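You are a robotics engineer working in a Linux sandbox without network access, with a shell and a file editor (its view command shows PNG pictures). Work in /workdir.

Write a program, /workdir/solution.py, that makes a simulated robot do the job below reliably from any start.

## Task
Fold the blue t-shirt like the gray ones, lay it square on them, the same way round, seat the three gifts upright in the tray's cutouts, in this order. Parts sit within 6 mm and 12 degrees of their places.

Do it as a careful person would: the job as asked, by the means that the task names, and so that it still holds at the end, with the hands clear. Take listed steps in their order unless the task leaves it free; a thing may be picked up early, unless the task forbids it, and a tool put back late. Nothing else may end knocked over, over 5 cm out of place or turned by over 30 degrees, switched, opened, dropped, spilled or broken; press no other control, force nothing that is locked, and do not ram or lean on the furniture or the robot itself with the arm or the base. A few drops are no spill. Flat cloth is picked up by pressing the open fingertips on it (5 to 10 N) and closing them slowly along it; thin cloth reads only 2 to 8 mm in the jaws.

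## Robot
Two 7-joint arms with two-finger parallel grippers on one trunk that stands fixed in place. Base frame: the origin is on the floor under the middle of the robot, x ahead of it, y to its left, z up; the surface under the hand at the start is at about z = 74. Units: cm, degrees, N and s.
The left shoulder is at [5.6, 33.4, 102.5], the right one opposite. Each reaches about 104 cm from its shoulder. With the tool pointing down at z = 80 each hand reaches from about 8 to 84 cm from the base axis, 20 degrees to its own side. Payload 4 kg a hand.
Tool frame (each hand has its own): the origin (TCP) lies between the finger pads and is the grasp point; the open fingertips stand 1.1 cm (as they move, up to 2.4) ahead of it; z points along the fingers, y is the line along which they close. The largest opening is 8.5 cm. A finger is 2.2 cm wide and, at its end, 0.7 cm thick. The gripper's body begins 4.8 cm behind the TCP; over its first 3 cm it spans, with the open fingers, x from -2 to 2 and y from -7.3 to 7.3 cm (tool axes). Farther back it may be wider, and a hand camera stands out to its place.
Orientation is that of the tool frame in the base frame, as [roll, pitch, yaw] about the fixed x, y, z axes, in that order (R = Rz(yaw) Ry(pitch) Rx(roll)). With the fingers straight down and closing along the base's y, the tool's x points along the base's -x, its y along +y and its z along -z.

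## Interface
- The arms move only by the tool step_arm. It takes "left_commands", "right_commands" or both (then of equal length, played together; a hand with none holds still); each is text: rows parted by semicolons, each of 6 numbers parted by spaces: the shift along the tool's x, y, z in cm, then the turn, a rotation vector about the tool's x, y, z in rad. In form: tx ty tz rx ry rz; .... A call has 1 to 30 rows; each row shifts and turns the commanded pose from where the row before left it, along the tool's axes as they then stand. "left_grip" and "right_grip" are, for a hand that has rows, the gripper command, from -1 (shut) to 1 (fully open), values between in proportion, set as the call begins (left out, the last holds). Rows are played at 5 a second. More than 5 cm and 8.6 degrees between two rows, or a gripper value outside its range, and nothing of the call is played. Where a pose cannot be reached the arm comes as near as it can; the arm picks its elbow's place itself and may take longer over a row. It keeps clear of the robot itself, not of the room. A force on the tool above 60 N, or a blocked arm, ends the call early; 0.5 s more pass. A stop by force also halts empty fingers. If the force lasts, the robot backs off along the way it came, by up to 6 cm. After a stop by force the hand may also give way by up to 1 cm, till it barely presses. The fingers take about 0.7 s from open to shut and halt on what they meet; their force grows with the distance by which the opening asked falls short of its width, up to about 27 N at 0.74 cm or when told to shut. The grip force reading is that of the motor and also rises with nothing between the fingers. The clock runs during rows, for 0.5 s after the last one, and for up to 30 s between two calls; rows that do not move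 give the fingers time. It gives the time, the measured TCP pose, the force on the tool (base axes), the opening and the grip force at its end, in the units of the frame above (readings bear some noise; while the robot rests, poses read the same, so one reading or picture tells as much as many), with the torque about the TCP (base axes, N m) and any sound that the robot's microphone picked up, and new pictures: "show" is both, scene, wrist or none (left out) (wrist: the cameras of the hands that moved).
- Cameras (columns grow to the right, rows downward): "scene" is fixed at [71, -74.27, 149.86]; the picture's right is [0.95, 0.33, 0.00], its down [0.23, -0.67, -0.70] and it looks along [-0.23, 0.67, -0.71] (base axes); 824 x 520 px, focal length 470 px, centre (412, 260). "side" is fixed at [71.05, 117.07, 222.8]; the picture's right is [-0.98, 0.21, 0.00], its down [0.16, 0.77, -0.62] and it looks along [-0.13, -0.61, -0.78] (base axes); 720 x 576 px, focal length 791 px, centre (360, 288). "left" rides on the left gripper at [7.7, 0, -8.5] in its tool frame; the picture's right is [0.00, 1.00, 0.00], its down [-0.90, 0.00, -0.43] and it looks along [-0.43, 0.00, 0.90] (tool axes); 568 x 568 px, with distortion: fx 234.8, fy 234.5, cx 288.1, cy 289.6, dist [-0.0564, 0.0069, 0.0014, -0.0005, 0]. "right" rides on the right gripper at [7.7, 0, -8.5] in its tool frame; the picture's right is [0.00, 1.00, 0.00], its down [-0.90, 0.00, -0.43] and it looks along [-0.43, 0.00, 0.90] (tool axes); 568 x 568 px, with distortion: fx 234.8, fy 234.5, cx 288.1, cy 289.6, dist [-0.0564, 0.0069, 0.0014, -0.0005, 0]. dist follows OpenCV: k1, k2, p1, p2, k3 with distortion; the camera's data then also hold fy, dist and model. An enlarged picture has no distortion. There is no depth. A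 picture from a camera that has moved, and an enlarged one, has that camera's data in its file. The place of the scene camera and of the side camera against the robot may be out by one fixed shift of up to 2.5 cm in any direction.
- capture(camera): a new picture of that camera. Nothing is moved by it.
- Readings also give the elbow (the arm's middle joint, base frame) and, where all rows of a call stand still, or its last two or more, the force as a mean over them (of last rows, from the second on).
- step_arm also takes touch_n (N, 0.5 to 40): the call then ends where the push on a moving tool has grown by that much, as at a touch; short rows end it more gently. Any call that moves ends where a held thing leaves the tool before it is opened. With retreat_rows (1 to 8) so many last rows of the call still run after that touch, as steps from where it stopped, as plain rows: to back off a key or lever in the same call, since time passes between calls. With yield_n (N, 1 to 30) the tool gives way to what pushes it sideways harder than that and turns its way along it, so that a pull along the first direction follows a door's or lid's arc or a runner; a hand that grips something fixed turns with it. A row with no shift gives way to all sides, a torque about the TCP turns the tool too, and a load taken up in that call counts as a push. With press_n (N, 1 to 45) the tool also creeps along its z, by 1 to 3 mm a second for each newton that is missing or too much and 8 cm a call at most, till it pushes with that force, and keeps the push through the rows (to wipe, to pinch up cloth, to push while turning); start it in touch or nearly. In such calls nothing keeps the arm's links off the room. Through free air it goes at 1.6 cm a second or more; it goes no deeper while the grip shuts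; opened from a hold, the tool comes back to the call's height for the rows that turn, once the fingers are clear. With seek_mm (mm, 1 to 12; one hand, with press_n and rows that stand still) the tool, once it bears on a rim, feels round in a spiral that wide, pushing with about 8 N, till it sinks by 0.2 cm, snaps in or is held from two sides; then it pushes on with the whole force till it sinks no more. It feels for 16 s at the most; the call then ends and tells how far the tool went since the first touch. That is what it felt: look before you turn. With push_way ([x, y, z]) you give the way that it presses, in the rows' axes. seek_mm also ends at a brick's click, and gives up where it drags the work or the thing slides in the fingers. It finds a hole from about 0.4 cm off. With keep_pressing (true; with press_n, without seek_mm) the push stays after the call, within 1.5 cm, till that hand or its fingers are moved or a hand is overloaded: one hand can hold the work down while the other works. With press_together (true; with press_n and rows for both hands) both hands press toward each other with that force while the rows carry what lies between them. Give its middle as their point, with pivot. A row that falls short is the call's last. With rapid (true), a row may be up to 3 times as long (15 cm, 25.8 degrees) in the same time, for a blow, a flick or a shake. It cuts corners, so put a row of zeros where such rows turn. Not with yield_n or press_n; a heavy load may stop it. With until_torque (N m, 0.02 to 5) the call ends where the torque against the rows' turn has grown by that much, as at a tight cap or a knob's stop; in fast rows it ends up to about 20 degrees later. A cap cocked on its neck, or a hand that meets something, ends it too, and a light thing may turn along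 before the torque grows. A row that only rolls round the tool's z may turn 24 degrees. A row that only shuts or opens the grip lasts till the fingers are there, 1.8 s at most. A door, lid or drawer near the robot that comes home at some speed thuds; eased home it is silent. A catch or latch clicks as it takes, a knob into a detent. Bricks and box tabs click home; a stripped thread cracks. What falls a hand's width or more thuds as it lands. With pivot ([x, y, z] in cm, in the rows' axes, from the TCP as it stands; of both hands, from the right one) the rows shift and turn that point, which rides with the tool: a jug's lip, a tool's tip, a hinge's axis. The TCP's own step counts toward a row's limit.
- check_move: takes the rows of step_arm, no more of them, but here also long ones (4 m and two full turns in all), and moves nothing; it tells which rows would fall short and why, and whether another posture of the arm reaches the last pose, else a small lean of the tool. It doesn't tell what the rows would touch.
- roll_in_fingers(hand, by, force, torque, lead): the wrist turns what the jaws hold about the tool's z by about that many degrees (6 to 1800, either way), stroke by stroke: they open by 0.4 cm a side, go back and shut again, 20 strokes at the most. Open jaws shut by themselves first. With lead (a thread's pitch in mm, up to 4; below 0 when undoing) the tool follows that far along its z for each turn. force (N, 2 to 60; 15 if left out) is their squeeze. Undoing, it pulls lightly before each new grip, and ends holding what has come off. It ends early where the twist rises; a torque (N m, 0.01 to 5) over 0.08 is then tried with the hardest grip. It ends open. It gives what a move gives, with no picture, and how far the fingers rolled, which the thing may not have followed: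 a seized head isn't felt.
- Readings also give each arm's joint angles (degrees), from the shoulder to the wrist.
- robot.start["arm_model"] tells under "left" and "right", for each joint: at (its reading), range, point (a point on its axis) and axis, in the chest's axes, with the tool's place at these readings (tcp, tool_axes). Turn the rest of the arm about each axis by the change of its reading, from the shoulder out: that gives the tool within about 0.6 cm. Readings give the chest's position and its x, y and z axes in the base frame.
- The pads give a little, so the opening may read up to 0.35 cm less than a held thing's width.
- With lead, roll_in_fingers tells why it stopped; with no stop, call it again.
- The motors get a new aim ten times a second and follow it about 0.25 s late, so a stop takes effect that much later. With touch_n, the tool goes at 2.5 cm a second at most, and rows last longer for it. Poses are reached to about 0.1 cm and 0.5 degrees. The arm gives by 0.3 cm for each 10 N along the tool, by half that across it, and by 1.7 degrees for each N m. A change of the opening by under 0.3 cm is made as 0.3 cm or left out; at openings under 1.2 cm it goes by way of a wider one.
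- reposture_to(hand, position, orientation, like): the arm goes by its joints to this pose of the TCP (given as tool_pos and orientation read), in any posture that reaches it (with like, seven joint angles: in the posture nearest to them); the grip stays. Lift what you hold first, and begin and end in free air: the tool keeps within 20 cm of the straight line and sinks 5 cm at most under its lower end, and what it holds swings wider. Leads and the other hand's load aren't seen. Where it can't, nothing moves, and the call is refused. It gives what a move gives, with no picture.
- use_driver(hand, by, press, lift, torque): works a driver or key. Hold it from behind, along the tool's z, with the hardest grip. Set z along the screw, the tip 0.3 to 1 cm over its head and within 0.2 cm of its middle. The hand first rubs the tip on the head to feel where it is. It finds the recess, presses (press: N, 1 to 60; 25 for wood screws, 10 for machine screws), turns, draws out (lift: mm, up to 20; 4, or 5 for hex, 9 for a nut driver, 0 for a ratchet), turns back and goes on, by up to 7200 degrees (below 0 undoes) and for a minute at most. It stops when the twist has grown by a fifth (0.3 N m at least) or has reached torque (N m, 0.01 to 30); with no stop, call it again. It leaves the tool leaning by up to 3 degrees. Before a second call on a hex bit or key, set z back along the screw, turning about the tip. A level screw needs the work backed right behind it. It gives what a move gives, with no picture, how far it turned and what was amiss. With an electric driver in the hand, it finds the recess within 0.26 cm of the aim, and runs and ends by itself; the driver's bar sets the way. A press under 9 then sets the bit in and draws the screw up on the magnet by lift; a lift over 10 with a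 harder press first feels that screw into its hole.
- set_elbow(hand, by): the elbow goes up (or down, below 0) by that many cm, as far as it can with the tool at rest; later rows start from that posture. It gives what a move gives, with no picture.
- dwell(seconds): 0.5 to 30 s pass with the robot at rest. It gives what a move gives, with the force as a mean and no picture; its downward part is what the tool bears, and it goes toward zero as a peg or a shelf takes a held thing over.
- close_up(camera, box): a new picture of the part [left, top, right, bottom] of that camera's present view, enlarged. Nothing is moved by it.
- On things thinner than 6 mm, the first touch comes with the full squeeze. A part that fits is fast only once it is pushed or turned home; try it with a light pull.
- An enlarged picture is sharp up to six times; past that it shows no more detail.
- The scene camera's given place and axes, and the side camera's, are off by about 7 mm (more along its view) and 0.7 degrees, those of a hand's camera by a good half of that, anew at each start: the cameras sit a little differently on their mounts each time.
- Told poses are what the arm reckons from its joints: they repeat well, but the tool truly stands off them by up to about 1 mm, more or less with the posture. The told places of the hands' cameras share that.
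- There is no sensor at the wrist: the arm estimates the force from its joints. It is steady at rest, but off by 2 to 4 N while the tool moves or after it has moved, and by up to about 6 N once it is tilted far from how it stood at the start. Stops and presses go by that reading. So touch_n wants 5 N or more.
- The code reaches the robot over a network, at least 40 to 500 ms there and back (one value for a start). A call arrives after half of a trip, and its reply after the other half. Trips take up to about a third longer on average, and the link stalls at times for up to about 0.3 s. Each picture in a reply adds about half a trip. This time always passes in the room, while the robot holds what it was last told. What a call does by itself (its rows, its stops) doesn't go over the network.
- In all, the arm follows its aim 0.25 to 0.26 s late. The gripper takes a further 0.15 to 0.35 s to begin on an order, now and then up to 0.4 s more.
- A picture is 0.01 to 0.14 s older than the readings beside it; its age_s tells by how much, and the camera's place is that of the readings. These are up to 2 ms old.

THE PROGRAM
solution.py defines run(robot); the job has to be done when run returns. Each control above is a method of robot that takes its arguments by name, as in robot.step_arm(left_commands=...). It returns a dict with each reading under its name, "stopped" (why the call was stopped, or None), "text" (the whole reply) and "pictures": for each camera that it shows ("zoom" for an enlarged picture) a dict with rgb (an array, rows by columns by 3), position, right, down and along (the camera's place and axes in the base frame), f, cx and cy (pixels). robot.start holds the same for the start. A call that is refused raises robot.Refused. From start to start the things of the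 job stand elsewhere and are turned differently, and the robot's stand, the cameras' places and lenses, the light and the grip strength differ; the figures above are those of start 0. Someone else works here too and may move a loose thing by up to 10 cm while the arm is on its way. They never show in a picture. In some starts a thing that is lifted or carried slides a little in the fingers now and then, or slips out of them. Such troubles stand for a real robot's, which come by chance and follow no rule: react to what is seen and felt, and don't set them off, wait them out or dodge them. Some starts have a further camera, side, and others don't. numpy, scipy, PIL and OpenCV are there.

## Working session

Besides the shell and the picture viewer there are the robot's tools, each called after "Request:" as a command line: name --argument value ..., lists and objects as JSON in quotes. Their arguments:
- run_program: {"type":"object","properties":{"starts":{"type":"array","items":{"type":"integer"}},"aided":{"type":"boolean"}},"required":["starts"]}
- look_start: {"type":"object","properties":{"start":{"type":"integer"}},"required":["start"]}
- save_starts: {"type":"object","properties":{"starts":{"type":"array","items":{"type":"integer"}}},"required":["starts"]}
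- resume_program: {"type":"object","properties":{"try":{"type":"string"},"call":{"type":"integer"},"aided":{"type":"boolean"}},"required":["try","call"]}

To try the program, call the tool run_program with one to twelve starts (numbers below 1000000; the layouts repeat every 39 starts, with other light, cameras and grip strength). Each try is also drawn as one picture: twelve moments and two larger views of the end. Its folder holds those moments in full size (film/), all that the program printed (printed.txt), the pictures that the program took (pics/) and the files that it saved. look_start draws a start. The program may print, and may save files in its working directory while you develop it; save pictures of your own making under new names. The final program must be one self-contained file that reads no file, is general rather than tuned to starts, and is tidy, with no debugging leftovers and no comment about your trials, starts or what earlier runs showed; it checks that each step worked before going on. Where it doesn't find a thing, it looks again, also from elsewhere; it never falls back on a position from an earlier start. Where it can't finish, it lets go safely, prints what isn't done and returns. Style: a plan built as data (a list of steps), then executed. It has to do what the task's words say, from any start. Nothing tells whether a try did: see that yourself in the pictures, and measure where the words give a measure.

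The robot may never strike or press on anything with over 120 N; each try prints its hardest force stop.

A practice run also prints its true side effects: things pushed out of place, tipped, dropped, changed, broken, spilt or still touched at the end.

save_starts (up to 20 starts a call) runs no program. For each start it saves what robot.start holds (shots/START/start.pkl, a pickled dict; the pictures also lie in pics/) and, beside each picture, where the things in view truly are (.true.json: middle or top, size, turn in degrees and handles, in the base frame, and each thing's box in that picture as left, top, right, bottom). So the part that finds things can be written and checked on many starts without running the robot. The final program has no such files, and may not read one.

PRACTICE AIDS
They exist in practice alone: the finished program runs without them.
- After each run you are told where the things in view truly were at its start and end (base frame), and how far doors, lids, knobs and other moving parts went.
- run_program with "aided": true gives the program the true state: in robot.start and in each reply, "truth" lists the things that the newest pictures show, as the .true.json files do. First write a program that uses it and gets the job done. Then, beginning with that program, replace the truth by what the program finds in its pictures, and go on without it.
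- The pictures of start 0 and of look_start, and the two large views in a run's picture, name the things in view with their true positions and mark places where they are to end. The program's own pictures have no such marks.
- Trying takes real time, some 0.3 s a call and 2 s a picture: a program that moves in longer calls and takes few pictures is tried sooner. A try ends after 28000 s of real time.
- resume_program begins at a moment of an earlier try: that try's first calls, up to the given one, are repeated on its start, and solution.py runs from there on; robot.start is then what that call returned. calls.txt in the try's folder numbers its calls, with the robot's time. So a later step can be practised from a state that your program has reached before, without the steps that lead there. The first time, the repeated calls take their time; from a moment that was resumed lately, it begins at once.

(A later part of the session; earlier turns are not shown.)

```bash
cd /workdir; cat src/a_core.py src/b_view.py
```

```text
import math
from collections import Counter
from contextlib import suppress
from dataclasses import dataclass
from itertools import combinations, islice, permutations, product
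from typing import Callable

import cv2
import numpy as np
from scipy import ndimage, optimize
from scipy.spatial import cKDTree
from scipy.spatial.transform import Rotation

# Lengths are in cm, angles in degrees, forces in N; all places are in the base frame.
TABLE = 74.0
HANDS = ("left", "right")
SIDE = {"left": 1.0, "right": -1.0}
SHOULDER = {"left": np.array([6.0, 33.0, 102.5]), "right": np.array([6.0, -33.0, 102.5])}
UPPER_ARM, FOREARM, WRIST_TO_TCP = 42.1, 31.4, 31.0
FULL_OPENING = 8.5
CAMERA_PLACE = np.array([7.7, 0.0, -8.5])                                     # in the tool frame
CAMERA_AXES = np.array([[0, 1, 0], [-0.902, 0, -0.432], [-0.432, 0, 0.902]]).T  # right, down, along
FINGER_SLOPE = 0.075        # a hand camera sees its own fingers only farther down than this


class Trouble(Exception):
    """A step did not work out."""


class OutOfReach(Trouble):
    """The arms cannot take the poses that were wanted."""


class NotInView(Trouble):
    """A picture does not show what was looked for."""


# ---------------------------------------------------------------- geometry

def unit(v):
    return np.asarray(v, float) / np.linalg.norm(v)


def way(angle):
    return np.array([math.cos(math.radians(angle)), math.sin(math.radians(angle))])


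def bearing(v):
    return math.degrees(math.atan2(v[1], v[0]))


def wrap(angle, period=360.0):
    return (angle + period / 2) % period - period / 2


def dist(a, b):
    return float(np.linalg.norm(np.subtract(a, b)))


def at(xy, z):
    return np.array([xy[0], xy[1], z], float)


def turn_about(axis, angle):
    return Rotation.from_rotvec(unit(axis) * math.radians(angle)).as_matrix()


@dataclass
class Frame:
    """A place and heading on the table: u runs along the heading, v to its left."""
    origin: np.ndarray
    angle: float

    def to_base(self, uv):
        return self.origin + np.asarray(uv, float) @ np.array([way(self.angle), way(self.angle + 90)])

    def to_local(self, xy):
        return (np.asarray(xy, float) - self.origin) @ np.array([way(self.angle), way(self.angle + 90)]).T


# ---------------------------------------------------------------- tool poses

UPRIGHT = np.zeros(2)
MOST_YAW = 125.0            # the wrist turns this far from the arm's own heading
ARM_RADII = np.array([9.5] * 6 + [6.3, 6.0, 6.0, 5.5, 5.0, 4.0])


def lean_turn(lean):
    return Rotation.from_rotvec(np.radians([lean[1], -lean[0], 0.0])).as_matrix()


class Pose:
    """A tool pose: fingers down with the camera on the side `yaw`, then leant to point along `lean` (degrees)."""

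    def __init__(self, p, yaw=0.0, lean=UPRIGHT, ahead=0.0):
        self.yaw, self.lean = float(yaw), np.asarray(lean, float)
        (c, s) = way(yaw)
        self.R = lean_turn(lean) @ np.array([[c, s, 0.0], [s, -c, 0.0], [0.0, 0.0, -1.0]])
        self.p = np.asarray(p, float) - ahead * self.R[:, 2]

    @classmethod
    def from_axes(cls, hand, p, axes):
        lean = math.degrees(math.acos(np.clip(-axes[2, 2], -1, 1))) * way(bearing(axes[:, 2]))
        heading = outward(hand, p)
        return cls(p, heading + wrap(bearing(lean_turn(lean).T @ axes[:, 0]) - heading), lean)

    def point(self, ahead):
        return self.p + ahead * self.R[:, 2]

    def shifted(self, by):
        return Pose(self.p + np.asarray(by, float), self.yaw, self.lean)

    def raised(self, by):
        return self.shifted([0, 0, by])

    def towards(self, other, share):
        return Pose(*(a + share * (b - a) for a, b in ((self.p, other.p), (self.yaw, other.yaw), (self.lean, other.lean))))

    def angle_to(self, other):
        return math.hypot(other.yaw - self.yaw, dist(other.lean, self.lean))


def outward(hand, point):
    return bearing(np.subtract(point[:2], SHOULDER[hand][:2]))


def allowed_yaw(hand, point, yaw):
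    heading = outward(hand, point)
    return float(np.clip(yaw, heading - MOST_YAW, heading + MOST_YAW))


def tips_ahead(opening):
    """How far the fingertips stand ahead of the TCP at this opening."""
    return math.sqrt(5.7 ** 2 - (opening / 2 - 0.55) ** 2) - 3.27


def arm_at(hand, pose):
    """Centres of balls that hold the arm and its camera, elbow up; and whether it takes the pose with a margin."""
    along, camera = pose.R[:, 2], pose.p + pose.R @ CAMERA_PLACE
    wrist = pose.point(-WRIST_TO_TCP)
    reach = wrist - SHOULDER[hand]
    span = np.linalg.norm(reach)
    drop = math.acos(np.clip((span ** 2 + FOREARM ** 2 - UPPER_ARM ** 2) / (2 * span * FOREARM), -1, 1))
    slope = math.asin(reach[2] / span) - drop
    forearm = at(unit(reach[:2]) * math.cos(slope), math.sin(slope))
    elbow = wrist - FOREARM * forearm
    balls = np.vstack([np.linspace(SHOULDER[hand], elbow, 5)[2:], np.linspace(elbow, wrist, 5)[1:-1],
                       np.linspace(wrist, pose.point(-6), 5), camera])
    return balls, 27.0 < span < 70.5 and forearm @ along > math.cos(math.radians(106)) and camera[2] > TABLE + 8


def within_reach(hand, pose):
    return arm_at(hand, pose)[1]


def cheapest(offers):
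    """From each hand's (cost, pose) offers, the poses within reach that cost least with the arms kept apart."""
    def usable(hand):
        for cost, pose in sorted(offers[hand], key=lambda offer: offer[0]):
            balls, reached = arm_at(hand, pose)
            if reached or len(offers[hand]) == 1:
                yield cost, pose, balls

    for count in (1, 70):
        entries = [list(islice(usable(hand), count)) for hand in HANDS]
        if not all(entries):
            raise OutOfReach("a place is out of reach")
        costs, poses, balls = ([[entry[k] for entry in own] for own in entries] for k in range(3))
        gaps = np.linalg.norm(np.array(balls[0])[:, None, :, None] - np.array(balls[1])[None, :, None, :], axis=-1)
        overlap = np.maximum(ARM_RADII[:, None] + ARM_RADII - gaps, 0).max((2, 3))
        if not overlap.any():
            break
    total = np.add.outer(*costs) + 15 * overlap
    best = np.unravel_index(total.argmin(), total.shape)
    return {hand: own[k] for hand, own, k in zip(HANDS, poses, best)}, float(total.min())


def leaning_offers(hand, point, yaw, wish=UPRIGHT, before=UPRIGHT, ahead=0.0):
    """Poses at a point in all kinds of lean, priced by how far that is from the wish and from the one before."""
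    leans = [wish, before] + [size * way(outward(hand, point)) for size in range(0, 70, 3)]
    leans += [size * way(angle) for size in range(10, 51, 10) for angle in range(0, 360, 30)]
    yaw = allowed_yaw(hand, point, yaw)
    return [(dist(lean, wish) + 0.5 * dist(lean, before), Pose(point, yaw, lean, ahead)) for lean in leans]


# ---------------------------------------------------------------- the robot

class Arms:
    """Moves the hands along poses of the base frame and keeps the newest readings."""

    def __init__(self, robot):
        self.robot = robot
        self.reading = robot.start
        self.aim = {hand: self.pose(hand) for hand in HANDS}

    def pose(self, hand):
        axes = Rotation.from_euler("xyz", self.reading[hand + "_orientation"], degrees=True).as_matrix()
        return Pose.from_axes(hand, self.reading[hand + "_tool_pos"], axes)

    def width(self, hand):
        return self.reading[hand + "_gripper_width"]

    def force(self, hand):
        return np.array(self.reading[hand + "_force"], float)

    def _rows(self, hand, poses):
        rows, before = [], self.aim[hand]
        for pose in poses:
            twist = Rotation.from_matrix(before.R.T @ pose.R).as_rotvec()
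            rows.append(" ".join(f"{x:.5f}" for x in (*before.R.T @ (pose.p - before.p), *twist)))
            before = pose
        return "; ".join(rows)

    def play(self, tracks, openings=None, **options):
        """Plays one pose a row for each hand; returns why it ended early, or None."""
        count = max(len(track) for track in tracks.values())
        for first in range(0, count, 30):
            call = dict(options)
            for hand, track in tracks.items():
                poses = (track + track[-1:] * count)[first:min(first + 30, count)]
                call[hand + "_commands"] = self._rows(hand, poses)
                self.aim[hand] = poses[-1]
                if openings and hand in openings:
                    call[hand + "_grip"] = float(np.clip(2 * openings[hand] / FULL_OPENING - 1, -1, 1))
            self.reading = self.robot.step_arm(**call)
            stopped = self.reading["stopped"] or ("out of reach" in self.reading["text"] and "fell short") or None
            if stopped or "press_n" in options:
                self.aim.update({hand: self.pose(hand) for hand in tracks})
            if stopped:
                return stopped
        return None

    def move(self, routes, openings=None, step=4.5, **options):
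        """Takes each hand along its route, a pose or a list of poses, keeping the hands in time."""
        routes = {hand: [route] if isinstance(route, Pose) else route for hand, route in routes.items()}
        tracks = {hand: [] for hand in routes}
        before = {hand: self.aim[hand] for hand in routes}
        for leg in range(max(len(route) for route in routes.values())):
            goal = {hand: route[min(leg, len(route) - 1)] for hand, route in routes.items()}
            rows = max(max(dist(before[hand].p, goal[hand].p) / step, before[hand].angle_to(goal[hand]) / 7.5)
                       for hand in routes)
            rows = max(1, math.ceil(rows))
            for hand in routes:
                tracks[hand] += [before[hand].towards(goal[hand], (k + 1) / rows) for k in range(rows)]
            before = goal
        return self.play(tracks, openings, **options)

    def routes(self, paths, ahead=0.0, keep_lean=False):
        """Poses for paths[hand], a list of (point, yaw), leant as far as the reach and the other arm demand."""
        before = dict(self.aim)
        wish = {hand: before[hand].lean if keep_lean else UPRIGHT for hand in paths}
        routes = {hand: [] for hand in paths}
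        for legs in zip(*paths.values()):
            goals = dict(zip(paths, legs))
            starts = {hand: (before[hand].point(ahead), before[hand].yaw) for hand in paths}
            pieces = max(1, *(math.ceil(dist(starts[hand][0], goals[hand][0]) / 14) for hand in paths))
            for share in np.arange(1, pieces + 1) / pieces:
                offers = {hand: [(0.0, before[hand])] for hand in HANDS}
                for hand in paths:
                    point, yaw = (a + share * (b - a) for a, b in zip(starts[hand], goals[hand]))
                    offers[hand] = leaning_offers(hand, point, yaw, wish[hand], before[hand].lean, ahead)
                before = cheapest(offers)[0]
                for hand in paths:
                    routes[hand].append(before[hand])
        return routes

    def go(self, routes, openings=None, **options):
        """A move through free air that has to arrive."""
        stopped = self.move(routes, openings, **options)
        if stopped == "fell short":
            stopped = self.move({hand: route if isinstance(route, Pose) else route[-1]
                                 for hand, route in routes.items()}, openings, **options)
        if stopped:
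            raise Trouble(f"a move ended early: {stopped}")

    def settle(self, hand, route, opening=None):
        """Follows the route, comes to rest, and takes out what the readings show to be amiss."""
        self.go({hand: route + route[-1:] * 2}, opening and {hand: opening}, step=3.0)
        self.aim[hand] = self.pose(hand)
        self.go({hand: route[-1]})

    def grip(self, openings, rows=4, **options):
        """Sets the openings while the hands hold their place."""
        tracks = {hand: [self.aim[hand].raised(0.02 * (k % 2)) for k in range(rows)] for hand in openings}
        return self.play(tracks, openings, **options)

    def reposture(self, hand, pose):
        """Goes to a pose by the joints, into the posture with the elbow up and a little outward."""
        angles = Rotation.from_matrix(pose.R).as_euler("xyz", degrees=True)
        side = SIDE[hand]
        try:
            self.reading = self.robot.reposture_to(hand=hand, position=pose.p.tolist(), orientation=angles.tolist(),
                                                   like=[-12 * side, 22, -25 * side, 75, 8 * side, 88, 0])
        except self.robot.Refused:
            self.go({hand: pose})
        self.aim[hand] = self.pose(hand)

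    def twisted(self, hand):
        """Whether the shoulder has wound itself out of that posture."""
        _, lift, twist = self.reading[hand + "_joint angles"][:3]
        return lift < 0 or not -75 < twist * SIDE[hand] < 35

    def picture(self, camera):
        return self.robot.capture(camera=camera)["pictures"][camera]

    def close_up(self, camera, box):
        return self.robot.close_up(camera=camera, box=[int(x) for x in box])["pictures"]["zoom"]
# ---------------------------------------------------------------- pictures

class View:
    """A picture with its camera's model, and its colours told relative to the table's wood."""

    def __init__(self, picture, wood, shift=np.zeros(3)):
        self.rgb = picture["rgb"]
        self.focal = np.array([picture["f"], picture.get("fy", picture["f"])])
        self.centre = np.array([picture["cx"], picture["cy"]])
        self.lens = np.zeros(5) if picture.get("dist") is None else np.asarray(picture["dist"], float)
        self.axes = np.array([picture["right"], picture["down"], picture["along"]], float).T
        self.position = np.asarray(picture["position"], float) + self.axes @ shift
        light = cv2.GaussianBlur(self.rgb.astype(np.float32), (0, 0), 0.8) + 1
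        red, green, blue = np.moveaxis(np.log(light / np.float32(wood)), -1, 0)
        self.blue, self.green, self.bright = blue - red, green - (red + blue) / 2, green

    def _bend(self, x, y):
        k1, k2, p1, p2, k3 = self.lens
        r2 = x * x + y * y
        gain = 1 + r2 * (k1 + r2 * (k2 + r2 * k3))
        return np.stack([x * gain + 2 * p1 * x * y + p2 * (r2 + 2 * x * x),
                         y * gain + 2 * p2 * x * y + p1 * (r2 + 2 * y * y)], -1)

    def project(self, points):
        seen = (np.asarray(points, float) - self.position) @ self.axes
        depth = np.maximum(seen[..., 2], 1e-3)
        x, y = np.clip(seen[..., 0] / depth, -2, 2), np.clip(seen[..., 1] / depth, -2, 2)
        return self.centre + self.focal * self._bend(x, y)

    def rays(self, pixels):
        bent = (np.asarray(pixels, float) - self.centre) / self.focal
        straight = bent.copy()
        for _ in range(10):
            straight += bent - self._bend(straight[..., 0], straight[..., 1])
        return np.concatenate([straight, np.ones_like(straight[..., :1])], -1) @ self.axes.T

    def on_plane(self, pixels, z):
        rays = self.rays(pixels)
        return self.position[:2] + rays[..., :2] * ((z - self.position[2]) / rays[..., 2:])

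    def clear(self, pixels):
        """Which pixels lie in the picture and above the fingers."""
        inside = (pixels >= 0).all(-1) & (pixels <= np.array(self.rgb.shape[1::-1]) - 1).all(-1)
        return inside & ((pixels[..., 1] - self.centre[1]) / self.focal[1] < FINGER_SLOPE)


class Chart:
    """The views' colours drawn onto a level plane; each cell comes from the camera most nearly above it."""

    def __init__(self, views, z, low, high, cells_per_cm):
        self.low, self.scale = np.asarray(low, float), cells_per_cm
        shape = np.round((np.asarray(high) - self.low) * cells_per_cm).astype(int)
        self.xy = self.low + np.stack(np.indices(shape), -1) / cells_per_cm
        points = np.concatenate([self.xy, np.full((*shape, 1), z)], -1)
        layers, nearest = np.zeros((3, *shape), np.float32), np.full(shape, np.inf)
        for view in views:
            pixels = view.project(points)
            off = np.linalg.norm(self.xy - view.position[:2], axis=-1)
            better = view.clear(pixels) & (off < nearest)
            nearest[better] = off[better]
            for layer, source in zip(layers, (view.blue, view.green, view.bright)):
                layer[better] = cv2.remap(source, pixels.astype(np.float32), None, cv2.INTER_LINEAR)[better]
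        self.blue, self.green, self.bright = layers
        self.seen = np.isfinite(nearest)

    def around(self, reach):
        """The offsets of the cells in a square pattern that reaches that far from its middle."""
        count = int(reach * self.scale)
        return (np.stack(np.indices((2 * count + 1,) * 2), -1) - count) / self.scale

    def disc(self, diameter):
        size = int(diameter * self.scale) | 1
        return cv2.getStructuringElement(cv2.MORPH_ELLIPSE, (size, size))

    def opened(self, mask, diameter):
        return cv2.morphologyEx(mask.astype(np.uint8), cv2.MORPH_OPEN, self.disc(diameter)) > 0

    def closed(self, mask, diameter):
        return cv2.morphologyEx(mask.astype(np.uint8), cv2.MORPH_CLOSE, self.disc(diameter)) > 0

    def area(self, mask):
        return mask.sum() / self.scale ** 2

    def patches(self, mask, least):
        """The mask's connected patches of at least that area, largest first."""
        count, labels, stats, _ = cv2.connectedComponentsWithStats((mask & self.seen).astype(np.uint8), connectivity=4)
        order = sorted(range(1, count), key=lambda k: -stats[k, cv2.CC_STAT_AREA])
        return [labels == k for k in order if stats[k, cv2.CC_STAT_AREA] >= least * self.scale ** 2]

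    def sample(self, layer, xy):
        cells = (np.asarray(xy, float) - self.low) * self.scale
        return ndimage.map_coordinates(layer.astype(np.float32), np.moveaxis(cells, -1, 0), order=1, mode="nearest")

    def filled(self, polygon):
        mask = np.zeros(self.seen.shape, np.uint8)
        cv2.fillPoly(mask, [np.round((polygon - self.low) * self.scale)[:, ::-1].astype(np.int32)], 1)
        return mask > 0

    def outline(self, mask, spacing=0.25):
        """The patch's outer edge, anticlockwise, in even steps."""
        contours, _ = cv2.findContours(mask.astype(np.uint8), cv2.RETR_EXTERNAL, cv2.CHAIN_APPROX_NONE)
        ring = self.low + max(contours, key=len)[:, 0, ::-1] / self.scale
        ring = ndimage.gaussian_filter1d(ring, 1.2, axis=0, mode="wrap")
        if cv2.contourArea(ring.astype(np.float32), oriented=True) < 0:
            ring = ring[::-1]
        return along_ring(ring, spacing)


def along_ring(ring, spacing):
    ring = np.vstack([ring, ring[:1]])
    run = np.concatenate([[0], np.cumsum(np.linalg.norm(np.diff(ring, axis=0), axis=1))])
    marks = np.arange(0, run[-1], spacing)
    return np.stack([np.interp(marks, run, ring[:, k]) for k in range(ring.shape[1])], -1)


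def rectangle(length, width):
    return np.array([[1, 1], [-1, 1], [-1, -1], [1, -1]]) * np.array([length, width]) / 2


def tight_box(points):
    """The smallest rectangle round the points: its frame (heading along the longer side), length and width."""
    middle, (a, b), angle = cv2.minAreaRect(np.asarray(points, np.float32))
    return Frame(np.array(middle), angle if a >= b else angle + 90), max(a, b), min(a, b)


def wood_colour(picture):
    """The colour that this camera gives to the table top."""
    view = View(picture, np.ones(3))
    x, y = np.meshgrid(np.arange(34.0, 70.0), np.arange(-25.0, 25.0) + view.position[1])
    points = np.stack([x, y, np.full(x.shape, TABLE)], -1).reshape(-1, 3)
    pixels = view.project(points)
    pixels = np.round(pixels[view.clear(pixels)]).astype(int)
    colours = view.rgb[pixels[:, 1], pixels[:, 0]] + 1.0
    warmth = colours[:, 0] - colours[:, 2]
    return np.median(colours[warmth > np.percentile(warmth, 50)], axis=0)


class Eyes:
    """Takes pictures with the hand cameras."""

    def __init__(self, arms):
        self.arms = arms
        self.wood = {}
        self.shift = {hand: np.zeros(3) for hand in HANDS}      # each camera's error, in its own axes

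    def view(self, hand, picture=None):
        picture = picture or self.arms.picture(hand)
        if hand not in self.wood:
            self.wood[hand] = wood_colour(picture)
        return View(picture, self.wood[hand], self.shift[hand])

    def zoom(self, hand, points):
        """An enlarged picture of the part of the hand's view that holds these points."""
        told, tool = self.arms.robot.start["pictures"][hand], self.arms.pose(hand)
        seen = ((np.asarray(points, float) - tool.p) @ tool.R - CAMERA_PLACE) @ CAMERA_AXES
        pixels = np.array([told["cx"], told["cy"]]) + told["f"] * seen[:, :2] / np.maximum(seen[:, 2:], 1.0)
        size = np.array(told["rgb"].shape[1::-1])
        low, high = np.clip(pixels.min(0), 0, size - 100), np.clip(pixels.max(0), 100, size)
        return self.view(hand, self.arms.close_up(hand, [*low, *np.maximum(high, low + 60)]))

    def zoom_on(self, hand, xy, radius):
        return self.zoom(hand, [at(np.add(xy, corner), TABLE + 1) for corner in rectangle(2 * radius, 2 * radius)])
```

```bash
cd /workdir; cat src/c_table.py src/d_shirt.py src/e_cloth.py src/f_job.py
```

```text
# ---------------------------------------------------------------- seeing the table

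SURVEYED = (14, -90), (98, 80)
NEUTRAL = 0.26              # gray, cream and blue things are bluer than this; wood and card are not
TRAY_SIZE = (35.0, 24.0)    # in the tray's frame, u points to the end with the cutouts
INSERT_MIDDLE, INSERT_SIZE, INSERT_TOP = (12.2, 0.0), (10.1, 23.2), TABLE + 1.55
PILE_MIDDLE, PILE_SIZE, PILE_TOP = (-5.2, 0.0), (22.9, 18.9), TABLE + 4.6
CUTOUT_MIDDLES = {"tin": (12.3, 7.35), "purse": (12.3, -0.38), "brush": (12.3, -7.42)}


def in_box(uv, middle, size):
    return (np.abs(uv - middle) <= np.divide(size, 2)).all(-1)


def greenness(chart):
    """About 0 for wood, card and gray, and 0.4 for the tin."""
    return np.where(chart.blue < SHIRT_BLUE, chart.green + 0.25 * chart.blue, 0.0)


def purse_red(chart):
    return chart.green < -0.33


def find_tray(views):
    """The tray's frame: where a light insert with three dark cutouts lies next to a light pile."""
    chart = Chart(views, INSERT_TOP, *SURVEYED, 2)
    light = (chart.blue > NEUTRAL) & (chart.bright > -1.3) & (greenness(chart) < 0.21) & ~purse_red(chart)
    light = np.where(light, 1.0, -1.0) * chart.seen
    cells = chart.around(24.0)
    best = (0.0, None)
    for angle in range(-180, 180, 3):
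        uv = Frame(np.zeros(2), angle).to_local(cells)
        holes = np.any([in_box(uv, middle, (4.4, 2.8)) for middle in CUTOUT_MIDDLES.values()], 0)
        rims = in_box(uv, INSERT_MIDDLE, INSERT_SIZE) & ~np.any(
            [in_box(uv, middle, (7.4, 5.4)) for middle in CUTOUT_MIDDLES.values()], 0)
        around = in_box(uv, (12.0, 0.0), (16.0, 29.0)) & ~in_box(uv, (0, 0), TRAY_SIZE)
        parts = (in_box(uv, PILE_MIDDLE, (14.0, 12.0)), 1), (rims, 1), (holes, -1), (around, -1)
        pattern = sum(sign * part / part.sum() for part, sign in parts) / len(parts)
        score = cv2.filter2D(light.astype(np.float32), -1, pattern.astype(np.float32), borderType=cv2.BORDER_CONSTANT)
        cell = np.unravel_index(score.argmax(), score.shape)
        best = max(best, (score[cell], Frame(chart.xy[cell], angle)), key=lambda entry: entry[0])
    if best[0] < 0.7:
        raise NotInView("the tray is not in view")
    return best[1]


def find_pile(view, tray):
    """The frame of the gray pile, heading to its collar."""
    chart = Chart([view], PILE_TOP - 0.5, tray.origin - 25, tray.origin + 25, 4)
    uv = tray.to_local(chart.xy)
    gray = in_box(uv, PILE_MIDDLE, np.add(PILE_SIZE, (1.5, 4))) & (chart.blue > NEUTRAL + 0.14) & (chart.blue < SHIRT_BLUE)
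    patches = chart.patches(chart.opened(chart.closed(gray, 1.0), 3.0), 250)
    if not patches:
        raise NotInView("the gray pile is not in view")
    uv = tray.to_local(chart.outline(patches[0]))
    back, (right, left) = np.percentile(uv[:, 0], 8), np.percentile(uv[:, 1], [10, 90])
    return Frame(tray.to_base([back + PILE_SIZE[0] / 2 - 0.6, (left + right) / 2]), tray.angle)


class Room:
    """How far each place on the table is from everything but the shirt."""

    def __init__(self, views, tray):
        self.chart = chart = Chart(views, TABLE + 1, *SURVEYED, 2)
        self.known = in_box(tray.to_local(chart.xy), (0, 0), TRAY_SIZE)
        self.taken = ~chart.seen
        self._mark(chart, 5.0)
        rows = ~chart.opened(self.taken, 2.0)[:, np.abs(chart.xy[0, :, 1] - 8) < 22]
        self.near_edge = chart.xy[(rows.mean(1) > 0.6).argmax(), 0, 0]
        self._measure()

    def _mark(self, chart, fringe):
        wood = (chart.blue < 0.58) & (np.abs(chart.green) < 0.28) & (chart.bright > -1.0)
        shirt = cv2.dilate(chart.opened(chart.blue > SHIRT_BLUE, 2).astype(np.uint8), chart.disc(fringe)) > 0
        self.taken = np.where(chart.seen & ~shirt, ~wood, self.taken)

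    def _measure(self):
        chart = self.chart
        free = ~(chart.opened(self.taken, 2.0) | self.known) | (chart.xy[..., 0] < self.near_edge + 1.5)
        self.gap = (ndimage.distance_transform_edt(free) - ndimage.distance_transform_edt(~free)) / chart.scale

    def update(self, view):
        self._mark(Chart([view], TABLE + 1, *SURVEYED, 2), 2.5)
        self._measure()

    def add(self, outline):
        """Marks a thing that its colour does not tell from the table."""
        self.known |= self.chart.filled(outline)
        self._measure()

    def clearance(self, xy):
        return self.chart.sample(self.gap, np.atleast_2d(xy)).reshape(np.shape(xy)[:-1])

    def place_for(self, outline):
        """The frame, near the robot and heading away from it, in which this outline has the most room."""
        def merit(frame):
            room = np.minimum(self.clearance(frame.to_base(outline)), 4.0)
            return (room.min() + 3 * room.mean() - 0.03 * abs(frame.origin[1]) - 0.1 * frame.origin[0]
                    - 0.05 * abs(frame.angle))
        nearest = max(self.near_edge + 1.0, 28.0)
        return max((Frame(np.array([x, y]), angle) for x in (nearest, nearest + 2) for y in np.arange(-10.0, 26.0)
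                    for angle in (-10, -5, 0, 5, 10)), key=merit)
# ---------------------------------------------------------------- seeing the shirt

SHIRT_LENGTH, SHIRT_WIDTH = 43.0, 31.2
UNFOLDED = 30.0             # as a limit to the side, this folds nothing in
SHIRT_BLUE = 1.05           # only the shirt is bluer than this
SHIRT_HALF = np.array([(1.0, 0), (0, 4.7), (4, 12.9), (6, 16.9), (11, 23.2), (17.8, 19.4), (18.3, 15.6), (43, 15.6)])


def shirt_outline(length=SHIRT_LENGTH, right=UNFOLDED, left=UNFOLDED, spacing=0.1):
    """The flat shirt's outline, u running from the collar to the hem, with what lies beyond the limits folded in."""
    ring = along_ring(np.vstack([SHIRT_HALF, SHIRT_HALF[:0:-1] * [1, -1]]), spacing)
    return np.clip(ring, [0, -right], [length, left])


@dataclass(eq=False)
class Corner:
    xy: np.ndarray
    inward: np.ndarray
    sharpness: float        # how far the outline turns here
    index: int

    def inside(self, depth):
        return self.xy + depth * self.inward


class Shirt:
    """The blue shirt as it lies, seen from above."""

    def __init__(self, views, z=TABLE + 0.4):
        self.chart = chart = Chart(views, z, *SURVEYED, 4)
        core = chart.opened(chart.blue > SHIRT_BLUE, 0.7)
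        near = cv2.dilate(core.astype(np.uint8), chart.disc(1.2)) > 0
        patches = chart.patches(chart.closed(near & (chart.blue > 0.7), 0.7), 60)
        if not patches:
            raise NotInView("the blue shirt is not in view")
        self.mask = ndimage.binary_fill_holes(patches[0])
        self.area = chart.area(self.mask)
        self.middle = chart.xy[self.mask].mean(0)
        self.whole = not (ndimage.binary_dilation(self.mask, iterations=2) & ~chart.seen).any()
        self.ring = chart.outline(self.mask)
        self.corners = self._corners()
        greener = chart.green > np.median(chart.green[self.mask]) + 0.1
        self.print_area = chart.area(chart.opened(greener & ndimage.binary_erosion(self.mask, iterations=3), 0.7))

    def _corners(self, reach=9):
        behind = self.ring - np.roll(self.ring, reach, axis=0)
        ahead = np.roll(self.ring, -reach, axis=0) - self.ring
        turning = np.degrees(np.arctan2(behind[:, 0] * ahead[:, 1] - behind[:, 1] * ahead[:, 0],
                                        (behind * ahead).sum(1)))
        turning = ndimage.gaussian_filter1d(turning, 1.0, mode="wrap")
        peaks = (turning == ndimage.maximum_filter1d(turning, 2 * reach + 1, mode="wrap")) & (turning > 35)
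        return [Corner(self.ring[k], unit(unit(ahead[k]) - unit(behind[k])), turning[k], k)
                for k in np.flatnonzero(peaks)]

    def edge(self, start, end):
        """The outline from one corner on to another."""
        return np.roll(self.ring, -start.index, axis=0)[:(end.index - start.index) % len(self.ring) + 1]

    def hems(self):
        """Pairs of corners with a straight edge of the hem's length between them and the flanks beside, best first."""
        found = []
        for a, b in permutations(self.corners, 2):
            length = dist(a.xy, b.xy)
            frame = Frame((a.xy + b.xy) / 2, bearing(b.xy - a.xy) + 90)
            bow = np.abs(frame.to_local(self.edge(a, b))[:, 0]).max()
            flanks = frame.to_local(self.ring[[a.index - 36, (b.index + 36) % len(self.ring)]])[:, 0].min()
            if abs(length - SHIRT_WIDTH) < 4.5 and bow < 2.5 and flanks > 6.3:
                found.append((bow + 0.4 * abs(length - SHIRT_WIDTH) - 0.5 * flanks, a, b, frame))
        return [entry[1:] for entry in sorted(found, key=lambda entry: entry[0])]

    def fit(self, start, length, right=UNFOLDED, left=UNFOLDED, upto=np.inf):
        """The frame near `start` in which the shirt's shape matches best, and how far off the worst twentieth is."""
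        tree = cKDTree(shirt_outline(length, right, left))
        u, v = start.to_local(self.ring).T
        sleeves = (u < 21) & (((v > 11) & (left == UNFOLDED)) | ((v < -11) & (right == UNFOLDED)))
        ring = self.ring[~sleeves & (u < upto)]

        def framed(x):
            return Frame(start.origin + x[:2], start.angle + x[2])

        def misses(x):
            return tree.query(framed(x).to_local(ring))[0]

        best = optimize.minimize(lambda x: np.log1p((misses(x) / 0.7) ** 2).mean(), np.zeros(3), method="Nelder-Mead",
                                 options={"initial_simplex": np.vstack([np.zeros(3), np.diag([1.5, 1.5, 4.0])]),
                                          "xatol": 0.03, "fatol": 1e-3}).x
        return framed(best), float(np.percentile(misses(best), 95))

    def flat(self, allowed):
        """The frame at the collar and the length if the shirt lies spread out, else None."""
        for _, _, hem in self.hems():
            length = hem.to_local(self.ring)[:, 0].max()
            frame, _ = self.fit(Frame(hem.to_base([length, 0]), wrap(hem.angle + 180)), length)
            frame, miss = self.fit(frame, length)
            u, v = frame.to_local(self.ring).T
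            shoulders = min(v[u < 16].max(), -v[u < 16].min())
            if length > SHIRT_LENGTH - 4 and miss < allowed and shoulders > SHIRT_WIDTH / 2 - 0.5:
                return frame, length
        return None
# ---------------------------------------------------------------- handling cloth

PINCH_AHEAD = 2.4           # pinched cloth sits this far ahead of the TCP
HELD_WIDTH = 0.06           # shut jaws read less than this when they are empty


@dataclass
class Spot:
    """A place to pinch: the jaws should close along the direction `across`, the more strictly the higher `care`."""
    xy: np.ndarray
    across: float
    care: float = 0.1
    scoop: float = 0.0      # the fingers lean this far towards `across`, so that the outer one reaches the table


def pinch_offers(hand, spot, z, turn):
    """Poses with the fingertips at height z beside the spot, from which the hand can still turn by `turn`."""
    heading, offers = outward(hand, spot.xy), []
    for swing in range(-180, 180, 15):
        yaw = heading + wrap(spot.across + 90 + swing - heading)
        if abs(yaw - heading) <= MOST_YAW:
            strain = max(abs(yaw - heading), abs(yaw + turn - heading))
            scoop = spot.scoop * (way(spot.across) @ way(yaw + 90)) * way(yaw + 90)
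            for lean in (-20, -10, 0, 6, 12, 18, 24, 30, 36, 42):
                cost = spot.care * abs(wrap(swing, 180)) + 0.6 * abs(lean) + 0.03 * strain + max(strain - 110, 0) / 3
                tips = at(spot.xy, z + 1.1 * math.sin(math.radians(abs(lean))))
                offers.append((cost, Pose(tips, yaw, lean * way(yaw) + scoop, PINCH_AHEAD)))
    return offers


class Cloth:
    """Pinches cloth, carries it by its pinched points and lets it go."""

    def __init__(self, arms):
        self.arms = arms

    def tip(self, hand):
        return self.arms.aim[hand].point(PINCH_AHEAD)

    def plan_pinch(self, choices, z=TABLE + 0.1, turn=0.0):
        """The best poses for one of the choices, each of which gives some hands a spot."""
        plans = []
        for spots in choices:
            offers = {hand: pinch_offers(hand, spots[hand], z, turn) if hand in spots else [(0.0, self.arms.aim[hand])]
                      for hand in HANDS}
            try:
                poses, cost = cheapest(offers)
            except OutOfReach:
                continue
            plans.append((cost, {hand: poses[hand] for hand in spots}))
        if not plans:
            raise OutOfReach("the cloth is out of reach")
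        return min(plans, key=lambda plan: plan[0])[1]

    def pinch(self, poses, middle, opening=3.0, hover=5.0, thickness=HELD_WIDTH):
        """Pinches with each hand; one that gets less than that thickness tries again nearer to the cloth's middle."""
        arms = self.arms
        routes = arms.routes({hand: [(pose.raised(hover).p, pose.yaw)] for hand, pose in poses.items()})
        arms.go({hand: routes[hand][:-1] + [pose.raised(hover), pose.raised(2.0)] for hand, pose in poses.items()},
                {hand: opening for hand in poses})
        self._press_and_shut(poses)
        thin = [hand for hand in poses if arms.width(hand) < thickness]
        if thin:
            again = {hand: poses[hand].shifted(at(0.8 * unit(middle - poses[hand].p[:2]), -0.2)) for hand in thin}
            arms.grip({hand: opening + 1.0 for hand in thin})
            arms.go({hand: [arms.aim[hand].raised(2.5), again[hand].raised(2.5)] for hand in thin})
            self._press_and_shut(again)
        self.check(poses)

    def _press_and_shut(self, poses):
        arms = self.arms
        if arms.move(poses, step=0.5, touch_n=15):
            for hand in poses:
                if arms.force(hand)[2] < 8:
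                    arms.move({hand: poses[hand]}, step=0.5, touch_n=8)
        arms.grip({hand: 0.0 for hand in poses})

    def check(self, hands):
        for hand in hands:
            if self.arms.width(hand) < HELD_WIDTH:
                raise Trouble(f"the {hand} hand holds no cloth")

    def carry(self, paths, step=4.0, keep_lean=False):
        """Moves the pinched points along paths[hand], a list of (point, yaw)."""
        self.arms.go(self.arms.routes(paths, PINCH_AHEAD, keep_lean), step=step)
        self.check(paths)

    def release(self, hands, opening=3.5):
        """Opens the jaws and goes straight up, so that cloth which clings to a finger falls back in its place."""
        arms = self.arms
        arms.grip({hand: opening for hand in hands})
        starts = {hand: arms.aim[hand] for hand in hands}
        rise = arms.routes({hand: [(at(start.p, max(start.p[2] + 6, TABLE + 26)), start.yaw)]
                            for hand, start in starts.items()}, keep_lean=True)
        arms.move({hand: [start.raised(2.0), start.raised(4.5)] + rise[hand] for hand, start in starts.items()})

    def fold(self, goals, height):
        """Takes each pinched point in an arc to goals[hand], and lets go."""
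        paths = {}
        for hand, goal in goals.items():
            start = at(self.tip(hand)[:2], TABLE + 0.6)
            rise = height * dist(start[:2], goal[:2]) / 2
            paths[hand] = [(start + (goal - start) * (1 - way(angle)[0]) / 2 + [0, 0, rise * way(angle)[1]],
                            self.arms.aim[hand].yaw) for angle in np.linspace(0, 180, 8)[1:]]
        self.carry(paths, step=3.0, keep_lean=True)
        self.release(goals)


class Line:
    """The line between both hands' pinches; its heading has the left hand on the left."""

    def __init__(self, cloth):
        self.cloth = cloth
        self._measure()

    def _measure(self):
        left, right = (self.cloth.tip(hand) for hand in HANDS)
        self.middle, self.half = (left + right) / 2, dist(left[:2], right[:2]) / 2
        self.heading = wrap(bearing(left - right) - 90)
        self.yaws = {hand: self.cloth.arms.aim[hand].yaw - self.heading for hand in HANDS}

    def _paths(self, legs):
        paths = {hand: [] for hand in HANDS}
        for middle, heading, half in legs:
            pieces = max(1, math.ceil(abs(heading - self.heading) / 25))
            for share in np.arange(1, pieces + 1) / pieces:
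                place, angle, reach = (a + share * (b - a) for a, b in
                                       ((self.middle, middle), (self.heading, heading), (self.half, half)))
                for hand in HANDS:
                    paths[hand].append((place + at(SIDE[hand] * reach * way(angle + 90), 0), self.yaws[hand] + angle))
            self.middle, self.heading, self.half = middle, heading, half
        return paths

    def carry(self, points, heading=None, half=None, step=4.0):
        """Takes the middle along the points; a new heading or length is taken up in the last leg."""
        last = (points[-1], self.heading if heading is None else heading, self.half if half is None else half)
        self.cloth.carry(self._paths([(point, self.heading, self.half) for point in points[:-1]] + [last]), step)

    def stretch(self, most):
        """Parts the hands till the cloth is taut, and eases it a little."""
        arms = self.cloth.arms
        arms.move(arms.routes(self._paths([(self.middle, self.heading, most / 2)]), PINCH_AHEAD, keep_lean=True),
                  step=0.5, touch_n=6)
        self._measure()
        self.cloth.check(HANDS)
        self.half -= 0.7
# ---------------------------------------------------------------- the job's state

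LOOK_HEIGHT = 116.0


def other(hand):
    return HANDS[1 - HANDS.index(hand)]


class Job:
    """The robot's parts and what is known of the table."""

    def __init__(self, robot):
        self.arms = Arms(robot)
        self.eyes = Eyes(self.arms)
        self.cloth = Cloth(self.arms)
        self.tray = self.pile = self.room = self.work = self.relay = self.shirt = self.shirt_frame = None
        self.gifts = all_gifts()
        self.shirt_xy, self.shirt_length = None, SHIRT_LENGTH

    def put_hands(self, places, **options):
        """Takes the empty hands to places high above the table, and unwinds the arms there if need be."""
        arms = self.arms
        routes = arms.routes({hand: [(np.array(place, float), 0.0)] for hand, place in places.items()})
        stopped = arms.move(routes, **options)
        for hand in places:
            if stopped or arms.twisted(hand):
                arms.reposture(hand, routes[hand][-1])

    def park(self, hands=HANDS):
        places = {hand: [40, 48 * SIDE[hand], 108] for hand in hands}
        if any(dist(self.arms.aim[hand].p, place) > 3 for hand, place in places.items()):
            self.put_hands(places)

    def reach(self, hand, pose):
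        """Takes one empty hand to a pose above the things on the table, with the other hand out of the way."""
        self.park([other(hand)])
        route = self.arms.routes({hand: [(pose.p, pose.yaw)]})[hand][:-1] + [pose] * 2
        if self.arms.move({hand: route}) or self.arms.twisted(hand):
            self.arms.reposture(hand, pose)

    def hover(self, xy, z=LOOK_HEIGHT, hand=None):
        """Brings a camera above the place and the other hand out of the way; returns the camera's hand."""
        hand = hand or ("left" if xy[1] > 0 else "right")
        aside = SIDE[other(hand)] * max(SIDE[other(hand)] * xy[1] + 38, 20)
        self.put_hands({hand: [min(xy[0] - 6, 58), xy[1], z], other(hand): [42, aside, 108]})
        return hand

    def overviews(self, attempt=0):
        """Both cameras' views of the whole table; each further attempt looks from elsewhere."""
        x, y = ((48, 30), (42, 20), (54, 40))[attempt % 3]
        self.put_hands({hand: [x, y * SIDE[hand], LOOK_HEIGHT] for hand in HANDS})
        return [self.eyes.view(hand) for hand in HANDS]

    def find_tray(self):
        """Finds the tray on the whole table; returns the views that show it."""
        for attempt in range(3):
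            with suppress(NotInView):
                views = self.overviews(attempt)
                self.tray = find_tray(views)
                return views
        raise Trouble("the tray is nowhere to be seen")

    def look_at_shirt(self, z=TABLE + 0.4):
        """The shirt from straight above; where it is not wholly in view, it is looked for on the whole table."""
        for attempt in range(3):
            try:
                view = self.eyes.zoom_on(self.hover(self.shirt_xy), self.shirt_xy, 30)
                shirt = Shirt([view], z)
                centred = dist(shirt.middle, self.shirt_xy) < 12
                self.shirt_xy = shirt.middle
                if (shirt.whole and centred) or attempt == 2:
                    self.shirt = shirt
                    self.room.update(view)
                    return shirt
            except NotInView:
                self.shirt_xy = Shirt(self.overviews(attempt), z).middle
        raise Trouble("the blue shirt is not in view")


def survey(job):
    """Finds the tray, the shirt and a free place to fold it."""
    for hand in sorted(HANDS, key=lambda hand: -abs(job.arms.aim[hand].p[1])):
        job.arms.reposture(hand, Pose([48, 30 * SIDE[hand], LOOK_HEIGHT]))
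    views = job.find_tray()
    job.room, brush = Room(views, job.tray), job.gifts["brush"]
    with suppress(NotInView):
        find_gift(views, brush, job.tray)
        job.room.add(brush.outline())
    job.work = job.room.place_for(shirt_outline(spacing=1.0))
    job.shirt_xy = Shirt(views).middle
```

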